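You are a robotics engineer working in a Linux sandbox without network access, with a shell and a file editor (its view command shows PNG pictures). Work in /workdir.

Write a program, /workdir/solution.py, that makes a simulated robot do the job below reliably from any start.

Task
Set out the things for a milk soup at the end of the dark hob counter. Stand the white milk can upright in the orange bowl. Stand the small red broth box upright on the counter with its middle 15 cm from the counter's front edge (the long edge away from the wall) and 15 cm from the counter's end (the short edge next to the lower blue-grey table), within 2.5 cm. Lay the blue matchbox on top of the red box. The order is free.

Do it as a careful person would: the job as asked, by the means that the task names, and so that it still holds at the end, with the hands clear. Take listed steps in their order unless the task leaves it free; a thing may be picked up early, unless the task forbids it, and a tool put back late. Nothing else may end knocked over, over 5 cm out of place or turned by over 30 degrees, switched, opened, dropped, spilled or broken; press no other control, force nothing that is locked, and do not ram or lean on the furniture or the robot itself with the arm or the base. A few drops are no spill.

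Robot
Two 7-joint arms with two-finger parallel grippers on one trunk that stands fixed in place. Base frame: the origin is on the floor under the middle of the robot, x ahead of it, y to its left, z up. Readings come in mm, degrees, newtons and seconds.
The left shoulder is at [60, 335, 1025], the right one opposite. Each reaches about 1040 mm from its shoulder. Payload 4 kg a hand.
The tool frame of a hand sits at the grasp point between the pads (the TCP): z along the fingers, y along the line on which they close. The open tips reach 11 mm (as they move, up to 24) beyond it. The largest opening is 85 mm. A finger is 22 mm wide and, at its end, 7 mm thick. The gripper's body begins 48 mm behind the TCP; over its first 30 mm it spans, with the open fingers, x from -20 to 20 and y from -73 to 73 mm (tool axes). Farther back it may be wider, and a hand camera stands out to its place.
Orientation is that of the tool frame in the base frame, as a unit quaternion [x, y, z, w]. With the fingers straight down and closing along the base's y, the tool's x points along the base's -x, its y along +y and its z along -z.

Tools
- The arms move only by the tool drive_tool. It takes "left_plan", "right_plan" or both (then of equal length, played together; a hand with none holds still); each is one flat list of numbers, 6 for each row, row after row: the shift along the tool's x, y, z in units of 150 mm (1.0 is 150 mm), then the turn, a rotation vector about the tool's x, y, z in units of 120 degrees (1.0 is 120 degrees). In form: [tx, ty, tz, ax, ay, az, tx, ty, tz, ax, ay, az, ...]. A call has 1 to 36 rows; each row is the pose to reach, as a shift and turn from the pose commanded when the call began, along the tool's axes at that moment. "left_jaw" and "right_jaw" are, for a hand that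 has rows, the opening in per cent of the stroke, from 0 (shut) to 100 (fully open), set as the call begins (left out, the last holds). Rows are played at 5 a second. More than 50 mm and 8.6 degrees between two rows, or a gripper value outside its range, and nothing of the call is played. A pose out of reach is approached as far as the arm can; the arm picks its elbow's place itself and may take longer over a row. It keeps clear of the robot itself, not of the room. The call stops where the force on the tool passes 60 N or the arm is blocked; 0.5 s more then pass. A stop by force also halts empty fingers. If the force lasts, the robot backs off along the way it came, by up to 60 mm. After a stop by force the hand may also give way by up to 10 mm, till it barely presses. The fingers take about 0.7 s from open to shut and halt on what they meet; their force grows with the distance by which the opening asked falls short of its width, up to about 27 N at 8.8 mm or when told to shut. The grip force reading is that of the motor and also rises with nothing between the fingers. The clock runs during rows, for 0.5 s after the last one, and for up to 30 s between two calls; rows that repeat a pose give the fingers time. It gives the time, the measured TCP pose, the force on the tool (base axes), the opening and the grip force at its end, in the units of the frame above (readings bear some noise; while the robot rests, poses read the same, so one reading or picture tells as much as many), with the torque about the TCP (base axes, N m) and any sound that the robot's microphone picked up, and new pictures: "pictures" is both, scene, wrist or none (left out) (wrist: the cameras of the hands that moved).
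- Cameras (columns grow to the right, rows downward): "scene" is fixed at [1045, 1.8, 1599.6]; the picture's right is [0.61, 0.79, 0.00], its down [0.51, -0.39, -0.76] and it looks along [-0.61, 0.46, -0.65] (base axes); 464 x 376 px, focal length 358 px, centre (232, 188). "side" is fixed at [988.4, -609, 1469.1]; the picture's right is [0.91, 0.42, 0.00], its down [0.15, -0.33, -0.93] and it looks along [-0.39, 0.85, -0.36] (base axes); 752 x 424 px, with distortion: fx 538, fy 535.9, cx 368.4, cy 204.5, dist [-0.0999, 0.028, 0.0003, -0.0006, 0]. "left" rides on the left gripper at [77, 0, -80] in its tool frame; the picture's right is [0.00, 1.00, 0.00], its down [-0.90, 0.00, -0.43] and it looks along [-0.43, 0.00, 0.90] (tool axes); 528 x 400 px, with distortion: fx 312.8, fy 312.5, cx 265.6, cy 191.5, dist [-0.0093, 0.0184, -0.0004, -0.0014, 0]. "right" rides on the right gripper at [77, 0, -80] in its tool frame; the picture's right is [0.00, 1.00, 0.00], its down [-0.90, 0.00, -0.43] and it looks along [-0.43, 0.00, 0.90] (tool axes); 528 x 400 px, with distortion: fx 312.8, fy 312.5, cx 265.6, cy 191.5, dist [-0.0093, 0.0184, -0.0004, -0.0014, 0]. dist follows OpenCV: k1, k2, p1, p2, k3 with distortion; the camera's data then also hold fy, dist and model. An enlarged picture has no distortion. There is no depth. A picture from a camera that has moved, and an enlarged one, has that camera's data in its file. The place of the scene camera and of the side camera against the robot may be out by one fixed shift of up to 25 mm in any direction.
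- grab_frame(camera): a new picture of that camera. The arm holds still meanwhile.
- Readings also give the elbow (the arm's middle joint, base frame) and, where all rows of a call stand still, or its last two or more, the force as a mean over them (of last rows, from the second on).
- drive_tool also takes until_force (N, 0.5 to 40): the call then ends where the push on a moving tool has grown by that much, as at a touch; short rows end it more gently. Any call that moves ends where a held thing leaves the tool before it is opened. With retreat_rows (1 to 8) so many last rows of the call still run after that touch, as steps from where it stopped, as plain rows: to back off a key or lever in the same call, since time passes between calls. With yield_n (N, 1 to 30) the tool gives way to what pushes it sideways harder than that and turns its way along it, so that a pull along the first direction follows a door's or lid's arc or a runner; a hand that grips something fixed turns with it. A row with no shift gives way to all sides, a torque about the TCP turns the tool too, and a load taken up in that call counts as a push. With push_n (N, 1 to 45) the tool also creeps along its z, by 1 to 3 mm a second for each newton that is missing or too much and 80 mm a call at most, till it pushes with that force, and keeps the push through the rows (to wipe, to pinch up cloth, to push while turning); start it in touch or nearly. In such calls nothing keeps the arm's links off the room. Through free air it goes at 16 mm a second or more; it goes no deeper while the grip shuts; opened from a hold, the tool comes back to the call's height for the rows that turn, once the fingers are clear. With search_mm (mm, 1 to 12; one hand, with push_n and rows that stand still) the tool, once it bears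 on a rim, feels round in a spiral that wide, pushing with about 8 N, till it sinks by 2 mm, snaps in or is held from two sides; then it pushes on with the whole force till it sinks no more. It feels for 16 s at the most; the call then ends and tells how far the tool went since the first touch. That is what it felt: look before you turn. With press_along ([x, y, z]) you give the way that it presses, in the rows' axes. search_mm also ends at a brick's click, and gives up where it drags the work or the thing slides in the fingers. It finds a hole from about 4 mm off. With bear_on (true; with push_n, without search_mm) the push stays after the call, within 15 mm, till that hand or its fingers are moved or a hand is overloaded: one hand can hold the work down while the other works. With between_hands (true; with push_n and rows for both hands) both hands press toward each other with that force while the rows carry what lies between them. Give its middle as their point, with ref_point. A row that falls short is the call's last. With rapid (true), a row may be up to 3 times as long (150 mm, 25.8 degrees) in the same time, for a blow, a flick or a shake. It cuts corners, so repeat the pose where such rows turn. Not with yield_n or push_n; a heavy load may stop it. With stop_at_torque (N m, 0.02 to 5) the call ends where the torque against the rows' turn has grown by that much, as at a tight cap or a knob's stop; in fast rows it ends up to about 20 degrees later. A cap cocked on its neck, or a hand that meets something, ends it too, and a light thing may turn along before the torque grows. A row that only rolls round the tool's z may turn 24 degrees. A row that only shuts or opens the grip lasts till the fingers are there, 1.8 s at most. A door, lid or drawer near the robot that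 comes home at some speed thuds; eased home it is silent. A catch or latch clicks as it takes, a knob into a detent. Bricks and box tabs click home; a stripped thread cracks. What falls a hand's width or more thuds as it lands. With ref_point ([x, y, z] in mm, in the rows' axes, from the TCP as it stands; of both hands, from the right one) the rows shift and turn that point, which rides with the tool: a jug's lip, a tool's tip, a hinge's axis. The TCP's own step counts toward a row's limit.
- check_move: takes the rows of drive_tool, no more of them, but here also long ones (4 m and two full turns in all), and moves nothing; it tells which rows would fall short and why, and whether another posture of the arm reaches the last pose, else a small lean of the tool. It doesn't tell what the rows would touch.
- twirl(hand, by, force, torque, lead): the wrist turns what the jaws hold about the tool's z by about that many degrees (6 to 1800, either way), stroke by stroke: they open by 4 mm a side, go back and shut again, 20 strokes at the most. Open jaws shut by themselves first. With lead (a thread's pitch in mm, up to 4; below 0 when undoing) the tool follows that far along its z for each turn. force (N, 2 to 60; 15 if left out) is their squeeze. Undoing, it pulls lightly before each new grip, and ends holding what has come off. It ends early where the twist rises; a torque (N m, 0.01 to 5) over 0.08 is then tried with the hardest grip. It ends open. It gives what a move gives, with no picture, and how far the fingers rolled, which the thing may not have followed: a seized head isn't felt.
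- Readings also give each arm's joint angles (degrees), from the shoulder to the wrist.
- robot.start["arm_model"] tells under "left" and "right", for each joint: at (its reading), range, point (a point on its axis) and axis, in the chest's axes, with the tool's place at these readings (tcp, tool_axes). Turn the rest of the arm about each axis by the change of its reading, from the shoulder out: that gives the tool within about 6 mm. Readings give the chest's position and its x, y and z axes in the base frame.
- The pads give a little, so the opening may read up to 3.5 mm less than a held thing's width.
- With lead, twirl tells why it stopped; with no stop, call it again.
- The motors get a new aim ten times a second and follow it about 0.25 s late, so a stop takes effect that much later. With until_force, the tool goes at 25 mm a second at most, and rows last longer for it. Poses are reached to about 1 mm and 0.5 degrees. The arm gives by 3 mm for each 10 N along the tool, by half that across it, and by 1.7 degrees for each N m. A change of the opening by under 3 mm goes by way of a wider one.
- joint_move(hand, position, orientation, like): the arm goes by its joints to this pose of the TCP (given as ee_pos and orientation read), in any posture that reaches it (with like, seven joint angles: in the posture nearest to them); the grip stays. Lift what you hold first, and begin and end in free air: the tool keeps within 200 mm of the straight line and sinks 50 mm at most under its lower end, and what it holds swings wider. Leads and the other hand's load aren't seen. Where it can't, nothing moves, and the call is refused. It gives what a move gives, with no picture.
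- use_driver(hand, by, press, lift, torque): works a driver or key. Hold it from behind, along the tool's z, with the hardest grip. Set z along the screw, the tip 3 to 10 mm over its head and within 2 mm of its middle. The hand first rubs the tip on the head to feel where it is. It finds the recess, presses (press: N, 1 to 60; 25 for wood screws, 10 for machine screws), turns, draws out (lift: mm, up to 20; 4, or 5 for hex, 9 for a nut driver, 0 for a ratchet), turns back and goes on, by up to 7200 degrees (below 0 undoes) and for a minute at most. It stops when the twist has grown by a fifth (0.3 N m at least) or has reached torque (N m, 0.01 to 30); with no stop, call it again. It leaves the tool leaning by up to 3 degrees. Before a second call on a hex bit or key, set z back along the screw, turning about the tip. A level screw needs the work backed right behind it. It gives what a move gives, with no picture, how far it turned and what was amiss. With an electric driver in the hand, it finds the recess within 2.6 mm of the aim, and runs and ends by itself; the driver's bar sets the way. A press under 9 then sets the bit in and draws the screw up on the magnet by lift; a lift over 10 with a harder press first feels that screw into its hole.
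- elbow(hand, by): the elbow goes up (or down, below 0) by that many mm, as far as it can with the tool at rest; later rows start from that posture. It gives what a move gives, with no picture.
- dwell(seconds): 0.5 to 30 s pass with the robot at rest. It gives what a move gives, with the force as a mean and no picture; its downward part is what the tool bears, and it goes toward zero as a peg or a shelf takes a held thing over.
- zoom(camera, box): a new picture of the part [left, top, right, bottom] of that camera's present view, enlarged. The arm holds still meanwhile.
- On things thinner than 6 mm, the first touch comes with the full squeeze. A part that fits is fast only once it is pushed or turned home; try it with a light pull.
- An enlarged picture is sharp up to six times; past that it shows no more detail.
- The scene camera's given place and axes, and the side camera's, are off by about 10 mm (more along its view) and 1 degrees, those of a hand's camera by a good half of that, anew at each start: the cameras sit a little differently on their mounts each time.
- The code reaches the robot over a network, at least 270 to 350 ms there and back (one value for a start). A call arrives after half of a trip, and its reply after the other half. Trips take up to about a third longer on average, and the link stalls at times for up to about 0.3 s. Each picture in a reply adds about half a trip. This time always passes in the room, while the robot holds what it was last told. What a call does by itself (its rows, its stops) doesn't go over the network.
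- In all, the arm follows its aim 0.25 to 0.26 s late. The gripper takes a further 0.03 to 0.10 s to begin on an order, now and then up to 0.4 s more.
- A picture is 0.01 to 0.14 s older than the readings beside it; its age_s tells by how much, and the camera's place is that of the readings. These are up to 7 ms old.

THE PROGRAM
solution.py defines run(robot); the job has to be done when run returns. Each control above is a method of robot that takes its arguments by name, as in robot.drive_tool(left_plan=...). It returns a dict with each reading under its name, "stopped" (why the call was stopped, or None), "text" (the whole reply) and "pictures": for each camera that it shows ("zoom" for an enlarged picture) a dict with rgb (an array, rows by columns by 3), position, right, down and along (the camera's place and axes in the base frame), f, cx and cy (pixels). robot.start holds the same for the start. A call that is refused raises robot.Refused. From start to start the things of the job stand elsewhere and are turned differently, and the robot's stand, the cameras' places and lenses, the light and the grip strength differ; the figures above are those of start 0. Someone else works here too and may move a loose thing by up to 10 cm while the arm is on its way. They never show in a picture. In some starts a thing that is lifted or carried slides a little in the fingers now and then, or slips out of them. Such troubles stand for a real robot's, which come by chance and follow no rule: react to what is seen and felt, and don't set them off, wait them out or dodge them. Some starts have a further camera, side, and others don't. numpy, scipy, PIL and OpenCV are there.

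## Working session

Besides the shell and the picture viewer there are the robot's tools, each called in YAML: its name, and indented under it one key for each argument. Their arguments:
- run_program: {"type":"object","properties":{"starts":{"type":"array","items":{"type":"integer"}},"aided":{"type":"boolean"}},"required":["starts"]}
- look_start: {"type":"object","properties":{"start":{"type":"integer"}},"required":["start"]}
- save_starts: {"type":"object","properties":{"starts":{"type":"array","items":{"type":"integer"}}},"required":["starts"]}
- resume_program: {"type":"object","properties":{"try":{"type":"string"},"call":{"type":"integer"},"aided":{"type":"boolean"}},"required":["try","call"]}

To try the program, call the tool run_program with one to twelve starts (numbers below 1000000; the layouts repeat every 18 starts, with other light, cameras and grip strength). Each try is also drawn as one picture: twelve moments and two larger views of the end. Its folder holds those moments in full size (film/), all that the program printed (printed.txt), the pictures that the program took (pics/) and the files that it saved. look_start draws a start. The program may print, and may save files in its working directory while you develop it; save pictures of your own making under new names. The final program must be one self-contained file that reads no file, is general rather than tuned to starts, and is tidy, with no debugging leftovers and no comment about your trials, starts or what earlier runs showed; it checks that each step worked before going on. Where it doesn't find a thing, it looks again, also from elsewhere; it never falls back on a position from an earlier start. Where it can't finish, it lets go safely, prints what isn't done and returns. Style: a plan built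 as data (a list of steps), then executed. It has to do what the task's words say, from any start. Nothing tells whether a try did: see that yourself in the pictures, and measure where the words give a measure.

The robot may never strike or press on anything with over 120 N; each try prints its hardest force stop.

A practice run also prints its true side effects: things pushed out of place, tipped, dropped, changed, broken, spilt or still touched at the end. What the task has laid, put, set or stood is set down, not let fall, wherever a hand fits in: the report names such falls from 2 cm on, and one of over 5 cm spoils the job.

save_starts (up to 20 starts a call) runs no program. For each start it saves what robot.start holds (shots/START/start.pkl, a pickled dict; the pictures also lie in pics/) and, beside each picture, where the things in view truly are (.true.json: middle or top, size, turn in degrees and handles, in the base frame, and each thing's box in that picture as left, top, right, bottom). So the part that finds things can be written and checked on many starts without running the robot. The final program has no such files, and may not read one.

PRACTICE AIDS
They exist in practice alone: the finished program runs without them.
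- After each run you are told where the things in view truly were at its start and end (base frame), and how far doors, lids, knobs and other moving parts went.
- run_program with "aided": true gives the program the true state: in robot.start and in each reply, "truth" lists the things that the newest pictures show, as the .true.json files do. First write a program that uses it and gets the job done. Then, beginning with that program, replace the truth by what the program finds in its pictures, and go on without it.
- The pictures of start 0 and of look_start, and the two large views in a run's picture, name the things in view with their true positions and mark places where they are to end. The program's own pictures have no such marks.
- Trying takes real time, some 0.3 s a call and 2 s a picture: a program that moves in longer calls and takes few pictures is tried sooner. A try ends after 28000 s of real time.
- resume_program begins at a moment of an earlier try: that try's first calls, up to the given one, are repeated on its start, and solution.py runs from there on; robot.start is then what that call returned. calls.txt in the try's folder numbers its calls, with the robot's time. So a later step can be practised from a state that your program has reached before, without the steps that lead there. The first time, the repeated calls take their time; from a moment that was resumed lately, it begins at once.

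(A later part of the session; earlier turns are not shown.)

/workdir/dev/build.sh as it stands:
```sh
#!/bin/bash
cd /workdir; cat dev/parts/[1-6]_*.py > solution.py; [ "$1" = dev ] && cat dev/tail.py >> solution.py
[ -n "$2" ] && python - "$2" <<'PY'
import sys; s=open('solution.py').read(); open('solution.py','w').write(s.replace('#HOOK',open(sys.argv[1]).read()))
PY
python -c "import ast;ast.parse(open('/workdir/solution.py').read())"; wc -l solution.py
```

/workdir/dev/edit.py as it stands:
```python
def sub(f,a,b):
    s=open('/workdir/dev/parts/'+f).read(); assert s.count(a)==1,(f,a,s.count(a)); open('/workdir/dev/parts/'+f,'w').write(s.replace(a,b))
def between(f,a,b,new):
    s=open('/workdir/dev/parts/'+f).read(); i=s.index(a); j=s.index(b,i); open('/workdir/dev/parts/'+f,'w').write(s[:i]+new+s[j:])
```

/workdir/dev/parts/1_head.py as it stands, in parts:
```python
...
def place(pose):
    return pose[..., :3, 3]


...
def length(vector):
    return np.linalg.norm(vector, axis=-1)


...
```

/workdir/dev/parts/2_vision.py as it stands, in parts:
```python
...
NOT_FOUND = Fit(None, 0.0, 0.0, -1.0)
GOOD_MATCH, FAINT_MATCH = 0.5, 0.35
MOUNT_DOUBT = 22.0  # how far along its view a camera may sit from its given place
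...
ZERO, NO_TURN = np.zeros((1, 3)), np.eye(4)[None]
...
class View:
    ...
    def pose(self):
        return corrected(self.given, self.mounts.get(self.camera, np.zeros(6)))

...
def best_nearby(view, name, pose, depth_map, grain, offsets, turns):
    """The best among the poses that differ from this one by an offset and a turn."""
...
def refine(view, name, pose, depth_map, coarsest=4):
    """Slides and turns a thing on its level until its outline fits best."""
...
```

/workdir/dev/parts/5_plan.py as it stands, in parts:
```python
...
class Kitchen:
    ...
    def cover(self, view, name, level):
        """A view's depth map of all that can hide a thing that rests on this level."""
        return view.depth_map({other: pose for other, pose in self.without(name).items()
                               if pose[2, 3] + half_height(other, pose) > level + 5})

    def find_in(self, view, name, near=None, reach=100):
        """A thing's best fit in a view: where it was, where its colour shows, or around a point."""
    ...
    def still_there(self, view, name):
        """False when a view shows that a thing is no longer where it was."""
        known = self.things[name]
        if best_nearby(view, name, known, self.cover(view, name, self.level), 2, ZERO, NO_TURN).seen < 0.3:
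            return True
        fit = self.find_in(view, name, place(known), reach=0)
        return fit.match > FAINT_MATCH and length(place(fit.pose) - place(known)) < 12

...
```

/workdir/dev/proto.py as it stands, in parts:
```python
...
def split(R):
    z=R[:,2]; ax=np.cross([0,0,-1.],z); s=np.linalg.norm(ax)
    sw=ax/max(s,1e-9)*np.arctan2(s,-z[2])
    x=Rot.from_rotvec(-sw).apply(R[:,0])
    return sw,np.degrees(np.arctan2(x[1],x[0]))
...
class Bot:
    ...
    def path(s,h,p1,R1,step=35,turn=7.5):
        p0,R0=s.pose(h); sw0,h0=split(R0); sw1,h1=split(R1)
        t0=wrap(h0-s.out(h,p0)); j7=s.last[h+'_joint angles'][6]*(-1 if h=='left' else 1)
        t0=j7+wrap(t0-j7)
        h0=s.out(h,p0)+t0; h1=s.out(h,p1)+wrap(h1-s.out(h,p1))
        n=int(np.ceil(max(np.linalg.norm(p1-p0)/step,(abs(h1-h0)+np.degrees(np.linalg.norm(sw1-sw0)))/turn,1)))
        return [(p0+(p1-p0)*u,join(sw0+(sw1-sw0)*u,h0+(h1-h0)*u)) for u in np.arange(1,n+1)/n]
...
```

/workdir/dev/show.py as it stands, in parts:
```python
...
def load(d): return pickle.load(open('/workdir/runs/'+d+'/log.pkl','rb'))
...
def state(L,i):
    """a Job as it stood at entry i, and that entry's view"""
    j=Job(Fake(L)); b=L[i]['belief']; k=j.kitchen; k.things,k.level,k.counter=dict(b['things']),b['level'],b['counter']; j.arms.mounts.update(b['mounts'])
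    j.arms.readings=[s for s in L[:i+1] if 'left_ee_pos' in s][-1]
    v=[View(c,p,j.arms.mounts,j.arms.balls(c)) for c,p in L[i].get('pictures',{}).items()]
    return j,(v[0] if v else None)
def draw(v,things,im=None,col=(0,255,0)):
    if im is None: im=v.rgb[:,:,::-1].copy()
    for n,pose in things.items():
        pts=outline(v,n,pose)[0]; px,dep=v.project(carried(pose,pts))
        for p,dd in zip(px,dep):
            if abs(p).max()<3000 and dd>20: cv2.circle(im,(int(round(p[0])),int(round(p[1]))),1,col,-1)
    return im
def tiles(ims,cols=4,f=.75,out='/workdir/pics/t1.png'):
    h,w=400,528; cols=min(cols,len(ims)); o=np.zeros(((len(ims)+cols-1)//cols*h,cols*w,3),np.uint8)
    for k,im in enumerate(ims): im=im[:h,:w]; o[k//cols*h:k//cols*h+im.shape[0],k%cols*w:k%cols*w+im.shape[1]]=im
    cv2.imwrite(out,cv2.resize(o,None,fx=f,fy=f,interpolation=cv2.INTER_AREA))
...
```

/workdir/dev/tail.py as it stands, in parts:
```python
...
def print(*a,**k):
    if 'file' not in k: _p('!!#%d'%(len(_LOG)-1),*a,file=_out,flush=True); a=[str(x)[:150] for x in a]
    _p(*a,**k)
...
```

View /workdir/pics/ends_016_017.png

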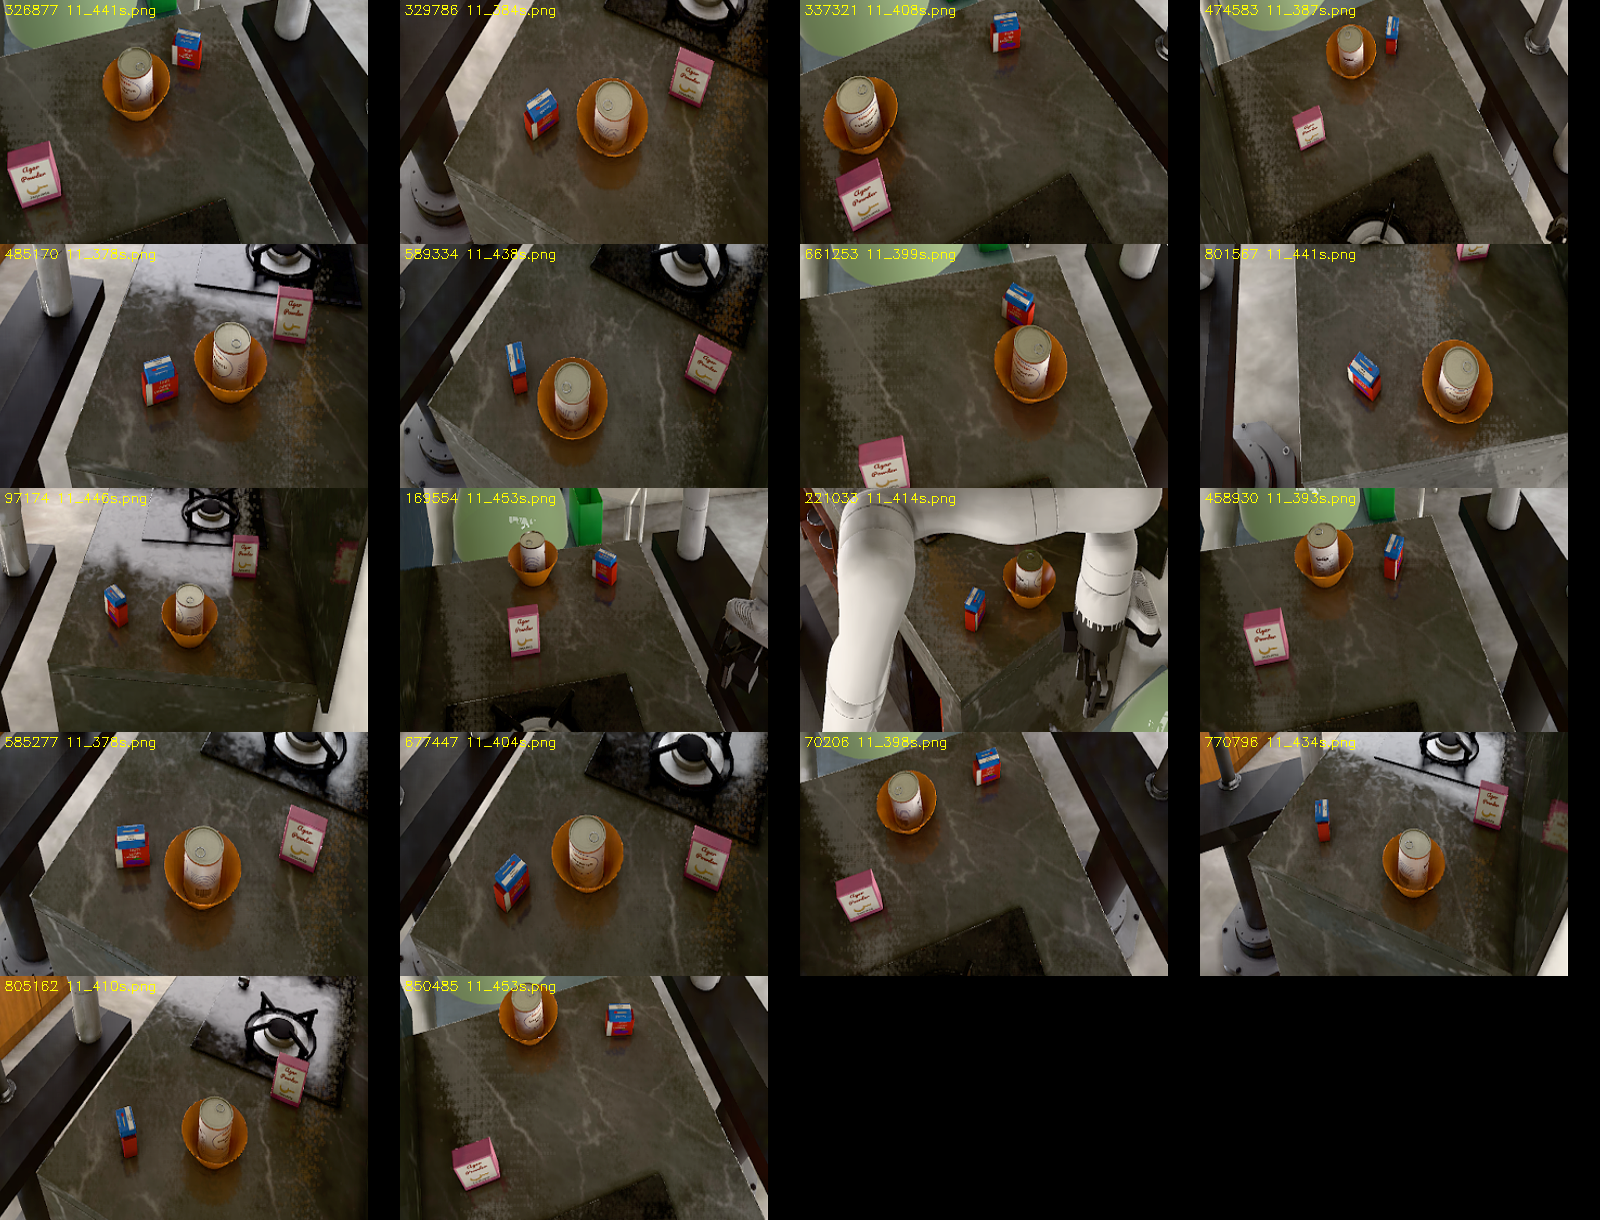

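run_program:
  starts: [36018,40123,58234,61345,72456,83567,94678,105789,116890]

```text
start 36018: the program ran to its end; ended at 449 s after 145 calls; force stops 0; side effects: none; picture: runs/018_start36018/film.png
truly, at the start (base frame, mm): evaporated milk can middle [864.0, 567.0, 950.0], turned -55.0 degrees; melamine bowl middle [710.0, 434.0, 931.0], turned -79.0 degrees; broth cube box middle [539.0, 569.0, 925.0], turned -135.0 degrees; hob counter end top top [523.0, 424.0, 900.0], turned -135.0 degrees; safety match box middle [462.0, 525.0, 908.0], turned -85.0 degrees
truly, at the end (base frame, mm): evaporated milk can middle [710.0, 435.0, 954.0], turned -100.0 degrees; melamine bowl middle [710.0, 434.0, 931.0], turned -79.0 degrees; broth cube box middle [481.0, 271.0, 925.0], turned -165.0 degrees; hob counter end top top [523.0, 424.0, 900.0], turned -135.0 degrees; safety match box middle [481.0, 272.0, 958.0], turned -166.0 degrees; agar powder box middle [645.0, 716.0, 950.0], turned -135.0 degrees; wok turner middle [681.0, 747.0, 1492.0], turned -45.0 degrees; far hob right knob middle [91.0, 786.0, 917.0], turned to 0.0 degrees (shut 0.0, open 160.0)
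truly, parts that move: far hob right knob turns from 0 (shut) to 160 (open) degrees: 0 at the start, 0 to 0 on the way, 0 at the end; far hob left knob turns from 0 (shut) to 160 (open) degrees: 0 at the start, 0 to 0 on the way, 0 at the end
Setback in put broth spot: the red broth box has moved
Done: the can stands in the bowl, the broth box on its spot and the matchbox lies on top.

start 40123: the program ran to its end; ended at 399 s after 135 calls; force stops 0; side effects: none; picture: runs/018_start40123/film.png
truly, at the start (base frame, mm): evaporated milk can middle [723.0, -200.0, 950.0], turned 150.0 degrees; melamine bowl middle [855.0, -43.0, 931.0], turned 102.0 degrees; broth cube box middle [744.0, 89.0, 925.0], turned 180.0 degrees; hob counter end top top [620.0, -20.0, 900.0], turned 180.0 degrees; safety match box middle [626.0, 109.0, 908.0], turned -71.0 degrees; utensil caddy middle [430.0, -620.0, 790.0], turned 180.0 degrees
truly, at the end (base frame, mm): evaporated milk can middle [855.0, -42.0, 954.0], turned 162.0 degrees; melamine bowl middle [855.0, -43.0, 931.0], turned 102.0 degrees; broth cube box middle [484.0, -103.0, 925.0], turned 135.0 degrees; hob counter end top top [620.0, -20.0, 900.0], turned 180.0 degrees; safety match box middle [485.0, -103.0, 958.0], turned -45.0 degrees; far hob right knob middle [570.0, 541.0, 917.0], turned to 0.0 degrees (shut 0.0, open 160.0); far hob left knob middle [570.0, 638.0, 917.0], turned to 0.0 degrees (shut 0.0, open 160.0); utensil caddy middle [430.0, -620.0, 790.0], turned 180.0 degrees
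truly, parts that move: far hob right knob turns from 0 (shut) to 160 (open) degrees: 0 at the start, 0 to 0 on the way, 0 at the end; far hob left knob turns from 0 (shut) to 160 (open) degrees: 0 at the start, 0 to 0 on the way, 0 at the end
Done: the can stands in the bowl, the broth box on its spot and the matchbox lies on top.

start 58234: the program ran to its end; ended at 453 s after 141 calls; force stops 0; side effects: none; picture: runs/018_start58234/film.png
truly, at the start (base frame, mm): evaporated milk can middle [860.0, 89.0, 950.0], turned 43.0 degrees; melamine bowl middle [673.0, 23.0, 931.0], turned -44.0 degrees; broth cube box middle [541.0, 214.0, 925.0], turned 180.0 degrees; hob counter end top top [620.0, 30.0, 900.0], turned 180.0 degrees; safety match box middle [430.0, 235.0, 908.0], turned 180.0 degrees
truly, at the end (base frame, mm): evaporated milk can middle [673.0, 23.0, 954.0], turned 73.0 degrees; melamine bowl middle [673.0, 23.0, 931.0], turned -44.0 degrees; broth cube box middle [482.0, -50.0, 925.0], turned -150.0 degrees; hob counter end top top [620.0, 30.0, 900.0], turned 180.0 degrees; safety match box middle [483.0, -48.0, 958.0], turned 30.0 degrees; far hob right knob middle [570.0, 591.0, 917.0], turned to 0.0 degrees (shut 0.0, open 160.0); far hob left knob middle [570.0, 688.0, 917.0], turned to 0.0 degrees (shut 0.0, open 160.0); utensil caddy middle [430.0, -570.0, 790.0], turned 180.0 degrees; mesh food cover middle [740.0, -630.0, 868.0], turned 180.0 degrees
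truly, parts that move: far hob right knob turns from 0 (shut) to 160 (open) degrees: 0 at the start, 0 to 0 on the way, 0 at the end; far hob left knob turns from 0 (shut) to 160 (open) degrees: 0 at the start, 0 to 0 on the way, 0 at the end
Setback in put broth spot: the red broth box has moved
Done: the can stands in the bowl, the broth box on its spot and the matchbox lies on top.

start 61345: the program ran to its end; ended at 397 s after 134 calls; force stops 0; side effects: none; picture: runs/018_start61345/film.png
truly, at the start (base frame, mm): evaporated milk can middle [723.0, -200.0, 950.0], turned 150.0 degrees; melamine bowl middle [855.0, -43.0, 931.0], turned 102.0 degrees; broth cube box middle [744.0, 89.0, 925.0], turned 180.0 degrees; hob counter end top top [620.0, -20.0, 900.0], turned 180.0 degrees; safety match box middle [626.0, 109.0, 908.0], turned -71.0 degrees; utensil caddy middle [430.0, -620.0, 790.0], turned 180.0 degrees
truly, at the end (base frame, mm): evaporated milk can middle [853.0, -42.0, 954.0], turned 165.0 degrees; melamine bowl middle [854.0, -43.0, 931.0], turned 102.0 degrees; broth cube box middle [483.0, -101.0, 925.0], turned 135.0 degrees; hob counter end top top [620.0, -20.0, 900.0], turned 180.0 degrees; safety match box middle [483.0, -101.0, 958.0], turned -44.0 degrees; far hob right knob middle [570.0, 541.0, 917.0], turned to 0.0 degrees (shut 0.0, open 160.0); far hob left knob middle [570.0, 638.0, 917.0], turned to 0.0 degrees (shut 0.0, open 160.0); utensil caddy middle [430.0, -620.0, 790.0], turned 180.0 degrees
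truly, parts that move: far hob right knob turns from 0 (shut) to 160 (open) degrees: 0 at the start, 0 to 0 on the way, 0 at the end; far hob left knob turns from 0 (shut) to 160 (open) degrees: 0 at the start, 0 to 0 on the way, 0 at the end
Done: the can stands in the bowl, the broth box on its spot and the matchbox lies on top.

start 72456: the program ran to its end; ended at 390 s after 128 calls; force stops 0; side effects: none; picture: runs/018_start72456/film.png
truly, at the start (base frame, mm): evaporated milk can middle [911.0, -61.0, 950.0], turned 8.0 degrees; melamine bowl middle [757.0, -63.0, 931.0], turned 11.0 degrees; broth cube box middle [637.0, 128.0, 925.0], turned -180.0 degrees; hob counter end top top [670.0, -20.0, 900.0], turned -180.0 degrees; safety match box middle [520.0, 113.0, 908.0], turned -78.0 degrees
truly, at the end (base frame, mm): evaporated milk can middle [758.0, -62.0, 954.0], turned 22.0 degrees; melamine bowl middle [758.0, -62.0, 931.0], turned 11.0 degrees; broth cube box middle [531.0, -97.0, 925.0], turned -180.0 degrees; hob counter end top top [670.0, -20.0, 900.0], turned -180.0 degrees; safety match box middle [532.0, -98.0, 958.0], turned 179.0 degrees; far hob right knob middle [620.0, 542.0, 917.0], turned to 0.0 degrees (shut 0.0, open 160.0); far hob left knob middle [620.0, 638.0, 917.0], turned to 0.0 degrees (shut 0.0, open 160.0); utensil caddy middle [480.0, -620.0, 790.0], turned -180.0 degrees
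truly, parts that move: far hob right knob turns from 0 (shut) to 160 (open) degrees: 0 at the start, 0 to 0 on the way, 0 at the end; far hob left knob turns from 0 (shut) to 160 (open) degrees: 0 at the start, 0 to 0 on the way, 0 at the end
Done: the can stands in the bowl, the broth box on its spot and the matchbox lies on top.

start 83567: the program ran to its end; ended at 485 s after 154 calls; force stops 0; side effects: none; picture: runs/018_start83567/film.png
truly, at the start (base frame, mm): evaporated milk can middle [861.0, -127.0, 950.0], turned -3.0 degrees; melamine bowl middle [652.0, -178.0, 931.0], turned -66.0 degrees; broth cube box middle [548.0, 28.0, 925.0], turned 180.0 degrees; hob counter end top top [620.0, -70.0, 900.0], turned 180.0 degrees; safety match box middle [397.0, 8.0, 908.0], turned 159.0 degrees
truly, at the end (base frame, mm): evaporated milk can middle [651.0, -178.0, 954.0], turned -18.0 degrees; melamine bowl middle [651.0, -178.0, 931.0], turned -66.0 degrees; broth cube box middle [483.0, -148.0, 925.0], turned -150.0 degrees; hob counter end top top [620.0, -70.0, 900.0], turned 180.0 degrees; safety match box middle [483.0, -148.0, 958.0], turned -150.0 degrees; utensil caddy middle [430.0, -670.0, 790.0], turned 180.0 degrees
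Setback in put broth spot: the red broth box has moved
Done: the can stands in the bowl, the broth box on its spot and the matchbox lies on top.

start 94678: the program ran to its end; ended at 378 s after 125 calls; force stops 0; side effects: none; picture: runs/018_start94678/film.png
truly, at the start (base frame, mm): evaporated milk can middle [774.0, -112.0, 950.0], turned -38.0 degrees; melamine bowl middle [623.0, 0.0, 931.0], turned 180.0 degrees; broth cube box middle [554.0, 129.0, 925.0], turned 180.0 degrees; hob counter end top top [620.0, 30.0, 900.0], turned 180.0 degrees; safety match box middle [469.0, 152.0, 908.0], turned 143.0 degrees; agar powder box middle [753.0, 150.0, 950.0], turned 180.0 degrees
truly, at the end (base frame, mm): evaporated milk can middle [623.0, -2.0, 954.0], turned -53.0 degrees; melamine bowl middle [623.0, -1.0, 931.0], turned 180.0 degrees; broth cube box middle [484.0, -48.0, 925.0], turned -150.0 degrees; hob counter end top top [620.0, 30.0, 900.0], turned 180.0 degrees; safety match box middle [483.0, -47.0, 958.0], turned -151.0 degrees; far hob right knob middle [570.0, 591.0, 917.0], turned to 0.0 degrees (shut 0.0, open 160.0); far hob left knob middle [570.0, 688.0, 917.0], turned to 0.0 degrees (shut 0.0, open 160.0); utensil caddy middle [430.0, -570.0, 790.0], turned 180.0 degrees; mesh food cover middle [740.0, -630.0, 868.0], turned 180.0 degrees
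truly, parts that move: far hob right knob turns from 0 (shut) to 160 (open) degrees: 0 at the start, 0 to 0 on the way, 0 at the end; far hob left knob turns from 0 (shut) to 160 (open) degrees: 0 at the start, 0 to 0 on the way, 0 at the end
Done: the can stands in the bowl, the broth box on its spot and the matchbox lies on top.

start 105789: the program ran to its end; ended at 512 s after 163 calls; force stops 0; side effects: none; picture: runs/018_start105789/film.png
truly, at the start (base frame, mm): evaporated milk can middle [928.0, -210.0, 950.0], turned -100.0 degrees; melamine bowl middle [705.0, -219.0, 931.0], turned 43.0 degrees; broth cube box middle [684.0, 31.0, 925.0], turned 180.0 degrees; hob counter end top top [620.0, -70.0, 900.0], turned 180.0 degrees; safety match box middle [516.0, 60.0, 908.0], turned 126.0 degrees
truly, at the end (base frame, mm): evaporated milk can middle [705.0, -217.0, 954.0], turned -130.0 degrees; melamine bowl middle [705.0, -218.0, 931.0], turned 42.0 degrees; broth cube box middle [482.0, -147.0, 925.0], turned -105.0 degrees; hob counter end top top [620.0, -70.0, 900.0], turned 180.0 degrees; safety match box middle [483.0, -146.0, 958.0], turned 75.0 degrees; far hob left knob middle [570.0, 588.0, 917.0], turned to 0.0 degrees (shut 0.0, open 160.0); far hob right knob middle [570.0, 491.0, 917.0], turned to 0.0 degrees (shut 0.0, open 160.0); utensil caddy middle [430.0, -670.0, 790.0], turned 180.0 degrees
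truly, parts that move: far hob right knob turns from 0 (shut) to 160 (open) degrees: 0 at the start, 0 to 0 on the way, 0 at the end; far hob left knob turns from 0 (shut) to 160 (open) degrees: 0 at the start, 0 to 0 on the way, 0 at the end
Setback in put can bowl: the white milk can has moved
Setback in put can bowl: the white milk can has moved
Done: the can stands in the bowl, the broth box on its spot and the matchbox lies on top.

start 116890: the program ran to its end; ended at 429 s after 138 calls; force stops 0; side effects: none; picture: runs/018_start116890/film.png
truly, at the start (base frame, mm): evaporated milk can middle [774.0, -112.0, 950.0], turned -38.0 degrees; melamine bowl middle [623.0, 0.0, 931.0], turned 180.0 degrees; broth cube box middle [554.0, 129.0, 925.0], turned 180.0 degrees; hob counter end top top [620.0, 30.0, 900.0], turned 180.0 degrees; safety match box middle [469.0, 152.0, 908.0], turned 143.0 degrees; agar powder box middle [753.0, 150.0, 950.0], turned 180.0 degrees
truly, at the end (base frame, mm): evaporated milk can middle [622.0, 0.0, 954.0], turned -51.0 degrees; melamine bowl middle [622.0, 0.0, 931.0], turned 180.0 degrees; broth cube box middle [479.0, -50.0, 925.0], turned -150.0 degrees; hob counter end top top [620.0, 30.0, 900.0], turned 180.0 degrees; safety match box middle [480.0, -47.0, 958.0], turned -151.0 degrees; far hob right knob middle [570.0, 591.0, 917.0], turned to 0.0 degrees (shut 0.0, open 160.0); far hob left knob middle [570.0, 688.0, 917.0], turned to 0.0 degrees (shut 0.0, open 160.0); utensil caddy middle [430.0, -570.0, 790.0], turned 180.0 degrees; mesh food cover middle [740.0, -630.0, 868.0], turned 180.0 degrees
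truly, parts that move: far hob right knob turns from 0 (shut) to 160 (open) degrees: 0 at the start, 0 to 0 on the way, 0 at the end; far hob left knob turns from 0 (shut) to 160 (open) degrees: 0 at the start, 0 to 0 on the way, 0 at the end
Setback in put match broth: the blue matchbox has moved
Done: the can stands in the bowl, the broth box on its spot and the matchbox lies on top.
```

View /workdir/runs/018_start105789/film.png

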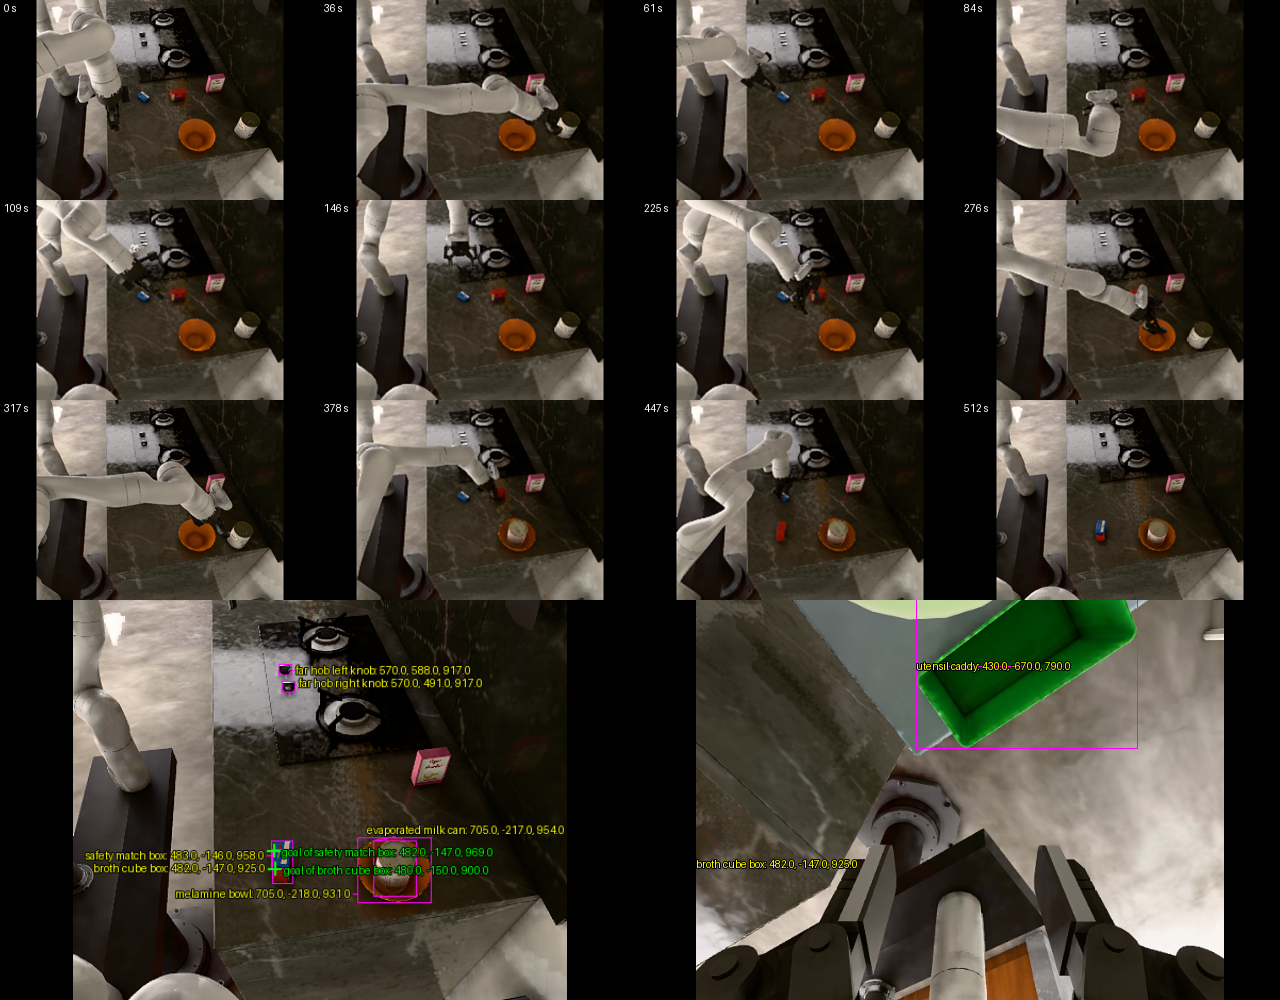

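```bash
cd /workdir; sed -n '50,100p' runs/018_start105789/calls.txt | cut -c1-140; ls runs/018_start105789/pics | grep png | tr '\n' ' '
```

```text
50 175.5 s grab_frame
51 178.5 s drive_tool
52 178.8 s grab_frame
53 188.0 s drive_tool
54 188.3 s grab_frame
55 191.3 s drive_tool
56 191.6 s grab_frame
57 194.6 s drive_tool
58 194.9 s grab_frame
59 205.1 s drive_tool
60 208.9 s drive_tool
61 213.2 s drive_tool
62 215.8 s drive_tool
63 225.3 s drive_tool
64 225.6 s grab_frame
65 232.8 s drive_tool
66 237.8 s drive_tool
67 238.1 s grab_frame
68 240.1 s grab_frame
69 243.8 s drive_tool
70 244.1 s grab_frame
71 246.8 s drive_tool
72 251.9 s drive_tool
73 258.0 s drive_tool
74 258.3 s grab_frame
75 265.4 s drive_tool
76 270.4 s drive_tool
77 270.7 s grab_frame
78 275.7 s drive_tool
79 276.0 s grab_frame
80 278.0 s grab_frame
81 281.2 s drive_tool
82 281.6 s grab_frame
83 287.4 s drive_tool
84 287.7 s grab_frame
85 291.6 s drive_tool
86 296.8 s drive_tool
87 302.8 s drive_tool
88 303.2 s grab_frame
89 310.2 s drive_tool
90 314.9 s drive_tool
91 315.2 s grab_frame
92 317.1 s grab_frame
93 320.8 s drive_tool
94 321.1 s grab_frame
95 326.7 s drive_tool
96 327.1 s grab_frame
97 330.0 s drive_tool
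98 332.4 s drive_tool
99 332.8 s grab_frame
100 338.1 s drive_tool
000_left.png 000_right.png 000_scene.png 000_side.png 008_scene.png 009_side.png 012_right.png 015_right.png 018_right.png 020_right.png 023_right.png 026_right.png 029_right.png 031_right.png 035_right.png 037_right.png 041_right.png 044_right.png 049_left.png 051_left.png 054_left.png 057_left.png 063_left.png 065_left.png 068_left.png 070_left.png 072_left.png 075_left.png 077_left.png 079_left.png 087_left.png 091_right.png 092_scene.png 094_right.png 099_left.png 102_right.png 105_right.png 106_scene.png 108_right.png 110_right.png 115_left.png 119_right.png 120_scene.png 122_right.png 124_right.png 127_right.png 130_scene.png 131_right.png 138_right.png 140_right.png 142_right.png 144_right.png 147_right.png 150_right.png 159_left.png 161_left.png 163_left.png 165_scene.png 168_right.png 170_right.png 174_right.png 176_scene.png 177_right.png 184_left.png 187_left.png 189_left.png 191_left.png 193_left.png 195_left.png 198_left.png 
```

```bash
cd /workdir; python - <<'EOF'
import cv2,numpy as np
d='runs/018_start105789/pics/'
f=['091_right','094_right','105_right','108_right','110_right','122_right','124_right','127_right']
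ims=[cv2.imread(d+x+'.png')[:400,:528] for x in f]
ims=[cv2.resize(i,(528,400)) for i in ims]
for i,x in zip(ims,f): cv2.putText(i,x,(4,14),0,.5,(0,255,255))
cv2.imwrite('pics/t1.png',cv2.resize(np.vstack([np.hstack(ims[:4]),np.hstack(ims[4:])]),None,fx=.75,fy=.75,interpolation=cv2.INTER_AREA))
EOF
```

```text
(no output)
```

View /workdir/pics/t1.png

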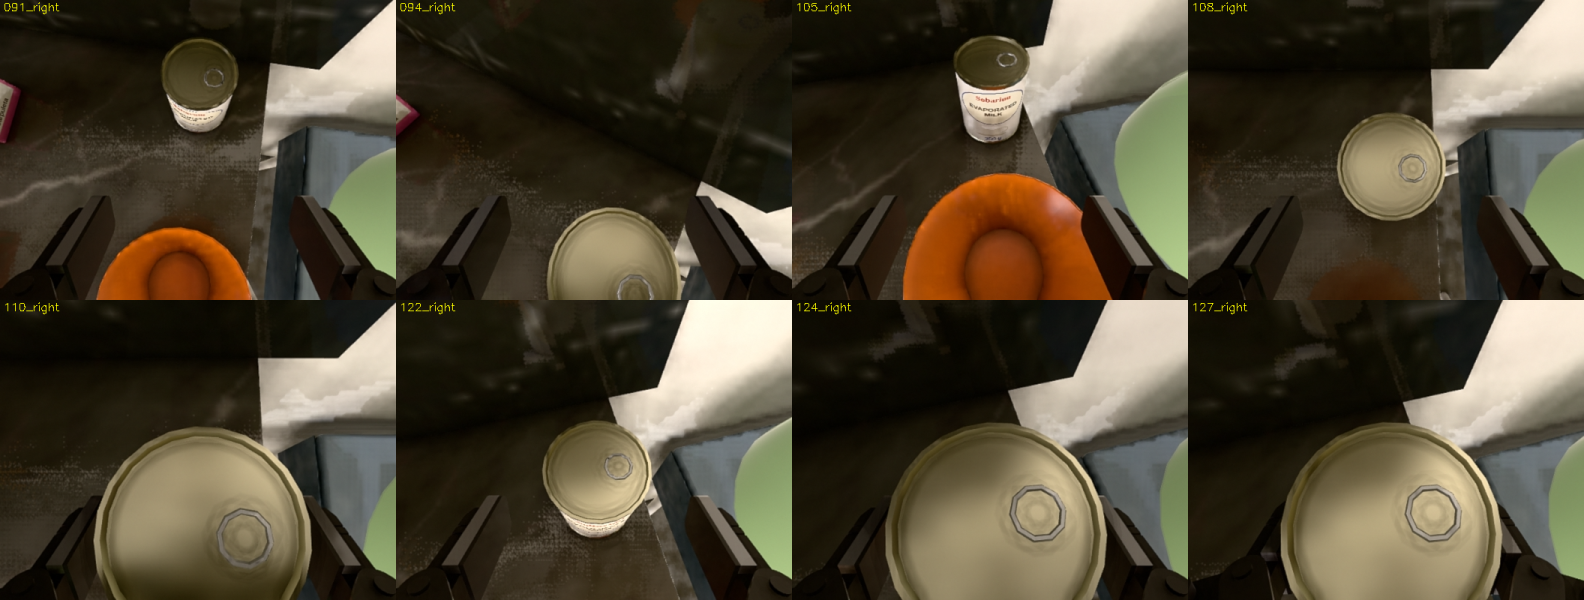

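```bash
cd /workdir; cat runs/018_start105789/pics/110_right.json | head -c 900; echo; cat > /tmp/t3.py <<'EOF'
import sys,json; sys.path.insert(0,'/workdir/dev')
from show import *
np.set_printoptions(precision=2,suppress=True,linewidth=200)
# how the grasp-time check scores on all logged runs
for d in sorted(glob.glob('/workdir/runs/01[0-5]_*')):
    try: L=load(d.split('/')[-1])
    except Exception: continue
    out=[]
    for i,r in enumerate(L):
        if r.get('pictures') and r['stack'][-2:]==['pick','view'] and L[i-1]['call'][1].get('until_force')==6:
            j,v=state(L,i); k=j.kitchen; tcp=place(j.arms.pose(v.camera))
            name=min((n for n in k.things if n!='bowl'),key=lambda n:length(place(k.things[n])-tcp))
            if name!='can': continue
            known=k.things[name]; f=k.find_in(v,name,place(known),reach=0); g=refine(v,name,known,k.cover(v,name,k.level))
            out.append('match %.2f off %.1f seen %.2f | own %.2f off %.1f'%(f.match,length(place(f.pose)-place(known)),f.seen,g.match,length(place(g.pose)-place(known))))
    print(d.split('/')[-1],out,flush=True)
EOF
timeout 560 python /tmp/t3.py
```

```text
{"position": [888.9, -250.4, 1087.4], "right": [-0.001, -1.0, -0.0001], "down": [-0.978, 0.001, -0.2084], "along": [0.2084, -0.0001, -0.978], "f": 312.8, "cx": 265.6, "cy": 191.5, "fy": 312.5, "dist": [-0.0093, 0.0184, -0.0004, -0.0014, 0], "model": "radial", "age_s": 0.024}
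010_start10 ['match 0.98 off 1.7 seen 0.85 | own 0.98 off 1.7']
010_start11 ['match 0.97 off 1.8 seen 0.71 | own 0.97 off 1.8']
010_start12 ['match 0.97 off 3.4 seen 0.67 | own 0.97 off 3.4']
010_start14 ['match 0.83 off 3.8 seen 0.85 | own 0.83 off 3.8']
010_start15 ['match 0.98 off 71.6 seen 0.82 | own 0.47 off 9.0', 'match 0.82 off 5.0 seen 0.85 | own 0.82 off 5.0']
010_start16 ['match 0.96 off 1.2 seen 0.69 | own 0.96 off 1.2']
010_start17 ['match 0.97 off 1.5 seen 0.62 | own 0.97 off 1.5']
010_start4 ['match 0.94 off 2.0 seen 0.76 | own 0.94 off 2.0']
011_start1001 ['match 0.97 off 1.8 seen 0.94 | own 0.97 off 1.8']
011_start1008 ['match 0.91 off 3.2 seen 0.80 | own 0.91 off 3.2']
011_start2003 ['match 0.94 off 0.8 seen 1.00 | own 0.94 off 0.8']
011_start2012 ['match 0.93 off 1.6 seen 1.00 | own 0.93 off 1.6']
011_start3005 ['match 0.95 off 2.0 seen 0.60 | own 0.95 off 2.0']
011_start4007 ['match 0.98 off 0.6 seen 0.62 | own 0.98 off 0.6']
011_start5009 ['match 0.90 off 1.0 seen 1.00 | own 0.90 off 1.0']
011_start6006 ['match 0.82 off 4.1 seen 0.85 | own 0.82 off 4.1']
012_start11003 []
012_start12005 ['match 0.85 off 0.6 seen 0.88 | own 0.85 off 0.6', 'match 0.87 off 3.5 seen 0.71 | own 0.87 off 3.5', 'match 0.85 off 1.2 seen 0.79 | own 0.85 off 1.2', 'match 0.75 off 3.3 seen 0.78 | own 0.75 off 3.3', 'match 0.74 off 1.5 seen 0.81 | own 0.74 off 1.5']
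012_start12010 []
012_start13001 ['match 0.97 off 1.5 seen 0.85 | own 0.97 off 1.5', 'match 0.92 off 5.5 seen 0.74 | own 0.92 off 5.5', 'match 0.91 off 2.7 seen 0.73 | own 0.91 off 2.7']
012_start14002 ['match 0.77 off 3.0 seen 0.78 | own 0.77 off 3.0']
012_start15006 ['match 0.98 off 1.0 seen 0.65 | own 0.98 off 1.0', 'match 0.97 off 3.0 seen 0.61 | own 0.97 off 3.0']
012_start16004 ['match 0.96 off 3.4 seen 0.90 | own 0.96 off 3.4', 'match 0.97 off 3.2 seen 0.68 | own 0.82 off 6.8', 'match 0.98 off 2.0 seen 0.65 | own 0.98 off 2.0']
012_start17007 ['match 0.52 off 14.5 seen 0.95 | own 0.52 off 14.5', 'match 0.93 off 2.7 seen 0.80 | own 0.93 off 2.7', 'match 0.98 off 1.8 seen 0.65 | own 0.98 off 1.8']
013_start11003 ['match 0.95 off 0.2 seen 0.83 | own 0.95 off 0.2']
013_start11008 ['match 0.89 off 0.4 seen 0.77 | own 0.89 off 0.4']
013_start12010 ['match 0.94 off 1.1 seen 0.74 | own 0.94 off 1.1', 'match 0.82 off 0.9 seen 0.64 | own 0.82 off 0.9', 'match 0.93 off 2.2 seen 0.72 | own 0.93 off 2.2']
013_start17002 ['match 0.93 off 2.7 seen 0.95 | own 0.93 off 2.7']
013_start17007 ['match 0.52 off 14.1 seen 0.95 | own 0.52 off 14.1', 'match 0.82 off 4.6 seen 0.79 | own 0.82 off 4.6']
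013_start17013 ['match 0.89 off 3.2 seen 0.89 | own 0.89 off 3.2']
013_start18004 ['match 0.88 off 1.8 seen 0.68 | own 0.88 off 1.8']
013_start18011 ['match 0.88 off 3.2 seen 0.75 | own 0.88 off 3.2']
015_start19001 ['match 0.81 off 4.5 seen 0.81 | own 0.81 off 4.5']
015_start19004 ['match 0.80 off 5.6 seen 0.88 | own 0.80 off 5.6']
015_start19012 ['match 0.98 off 1.3 seen 0.90 | own 0.98 off 1.3']
015_start21003 ['match 0.93 off 2.9 seen 0.75 | own 0.93 off 2.9']
015_start21011 ['match 0.90 off 2.1 seen 0.81 | own 0.90 off 2.1']
015_start22002 ['match 0.97 off 1.5 seen 0.76 | own 0.97 off 1.5']
015_start22013 ['match 0.61 off 7.8 seen 1.00 | own 0.61 off 7.8']
015_start23005 ['match 0.91 off 1.3 seen 0.69 | own 0.91 off 1.3']
```

```bash
cd /workdir; cat > /tmp/t4.py <<'EOF'
import sys,json; sys.path.insert(0,'/workdir/dev')
from show import *
np.set_printoptions(precision=2,suppress=True,linewidth=200)
ims=[]
for d in ('013_start17007','015_start22013','015_start19004'):
    L=load(d)
    for i,r in enumerate(L):
        if r.get('pictures') and r['stack'][-2:]==['pick','view'] and L[i-1]['call'][1].get('until_force')==6:
            j,v=state(L,i); k=j.kitchen; known=k.things['can']; f=k.find_in(v,'can',place(known),reach=0)
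            print(d,i,place(known),place(f.pose),f.match,[t['centre'] for t in r['truth'] if 'can' in t['name']],j.arms.mounts[v.camera])
            ims.append(draw(v,{'can':f.pose},draw(v,{'can':known}),(0,0,255))); break
tiles(ims,f=1)
EOF
python /tmp/t4.py
```

```text
013_start17007 60 [ 847.22 -252.44  949.88] [ 853.72 -264.94  949.88] 0.52361226 [[888.0, -169.0, 950.0]] [-2.91  1.16  0.59  0.27  0.23  0.02]
015_start22013 60 [ 818.7  -118.19  949.98] [ 826.45 -117.44  949.98] 0.61046195 [[819.0, -119.0, 950.0]] [ 2.46  5.19 -8.79 -0.33  0.31 -0.4 ]
015_start19004 58 [865.21 -30.18 949.78] [870.71 -31.43 949.78] 0.79624456 [[865.0, -31.0, 950.0]] [-1.    1.67  4.3   0.02 -0.45  0.11]
```

View /workdir/pics/t1.png

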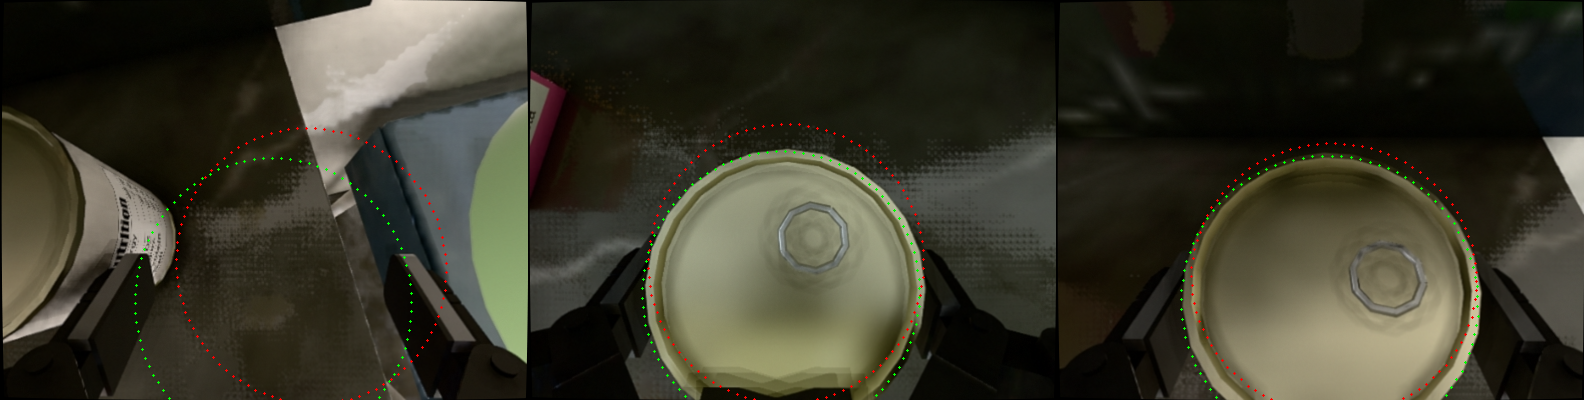

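```bash
cd /workdir; cat > /tmp/t5.py <<'EOF'
import sys,json; sys.path.insert(0,'/workdir/dev')
from show import *
N={'can':'evaporated milk can','bowl':'melamine bowl','broth':'broth cube box','match':'safety match box'}
R={}
for d in sorted(glob.glob('/workdir/runs/01[0-5]_*'))+sorted(glob.glob('/workdir/runs/00[89]_*')):
    try: L=load(d.split('/')[-1])
    except Exception: continue
    for i,r in enumerate(L):
        if r.get('pictures') and r['stack'][-2:] in (['pick','view'],['transfer','view']) and r['call'][1]['camera']!='scene':
            j,v=state(L,i); k=j.kitchen; tcp=place(j.arms.pose(v.camera)); held=j.arms.readings[v.camera+'_finger_force']>10
            if r['stack'][-2]=='pick' and held: continue
            names=sorted(N,key=lambda n:length(place(k.things[n])-tcp))
            name=[n for n in names[1:] if n in('bowl','broth')][0] if held else [n for n in names if n!='bowl'][0]
            T=[t['centre'] for t in r['truth'] if t['name']==N[name]]
            if not T: continue
            f=best_nearby(v,name,k.things[name],k.cover(v,name,k.level),2,ZERO,NO_TURN)
            if f.seen<0.3: continue
            R.setdefault((name,'moved' if length((place(k.things[name])-T[0])[:2])>8 else 'there'),[]).append(round(float(f.match),2))
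for key in sorted(R): print(key,len(R[key]),sorted(R[key]) if key[1]=='moved' else np.percentile(R[key],[0,5,25,50]))
EOF
timeout 570 python /tmp/t5.py
```

```text
('bowl', 'there') 4 [0.91  0.916 0.94  0.95 ]
('broth', 'moved') 6 [0.02, 0.05, 0.13, 0.14, 0.16, 0.17]
('broth', 'there') 169 [0.33 0.52 0.72 0.83]
('can', 'moved') 14 [0.14, 0.22, 0.22, 0.29, 0.3, 0.35, 0.36, 0.37, 0.38, 0.41, 0.44, 0.6, 0.63, 0.63]
('can', 'there') 122 [0.7    0.811  0.8925 0.93  ]
('match', 'moved') 2 [0.03, 0.06]
('match', 'there') 138 [0.28  0.487 0.63  0.7  ]
```

```bash
cd /workdir/dev; python - <<'EOF'
from edit import *
sub('5_plan.py','''        if best_nearby(view, name, known, self.cover(view, name, self.level), 2, ZERO, NO_TURN).seen < 0.3:
            return True
''','''        fit = best_nearby(view, name, known, self.cover(view, name, self.level), 2, ZERO, NO_TURN)
        if fit.seen < 0.3 or fit.match > SURE_MATCH:
            return True
''')
sub('2_vision.py','GOOD_MATCH, FAINT_MATCH = 0.5, 0.35','SURE_MATCH, GOOD_MATCH, FAINT_MATCH = 0.75, 0.5, 0.35')
EOF
./build.sh; cd ..; diff solution.py dev/final_v1.py; cp solution.py dev/final_v2.py; python - <<'EOF'
import random
random.seed(77)
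s=[random.randrange(2000,50000)*18+r for r in range(18)]; random.shuffle(s); print(s)
EOF
```

```text
1389 solution.py
254c254
< SURE_MATCH, GOOD_MATCH, FAINT_MATCH = 0.75, 0.5, 0.35
---
> GOOD_MATCH, FAINT_MATCH = 0.5, 0.35
834,835c834
<         fit = best_nearby(view, name, known, self.cover(view, name, self.level), 2, ZERO, NO_TURN)
<         if fit.seen < 0.3 or fit.match > SURE_MATCH:
---
>         if best_nearby(view, name, known, self.cover(view, name, self.level), 2, ZERO, NO_TURN).seen < 0.3:
[597787, 420445, 815900, 757161, 263812, 316540, 366245, 207605, 38878, 268760, 380832, 694124, 319683, 779953, 691752, 171725, 626559, 334116]
```

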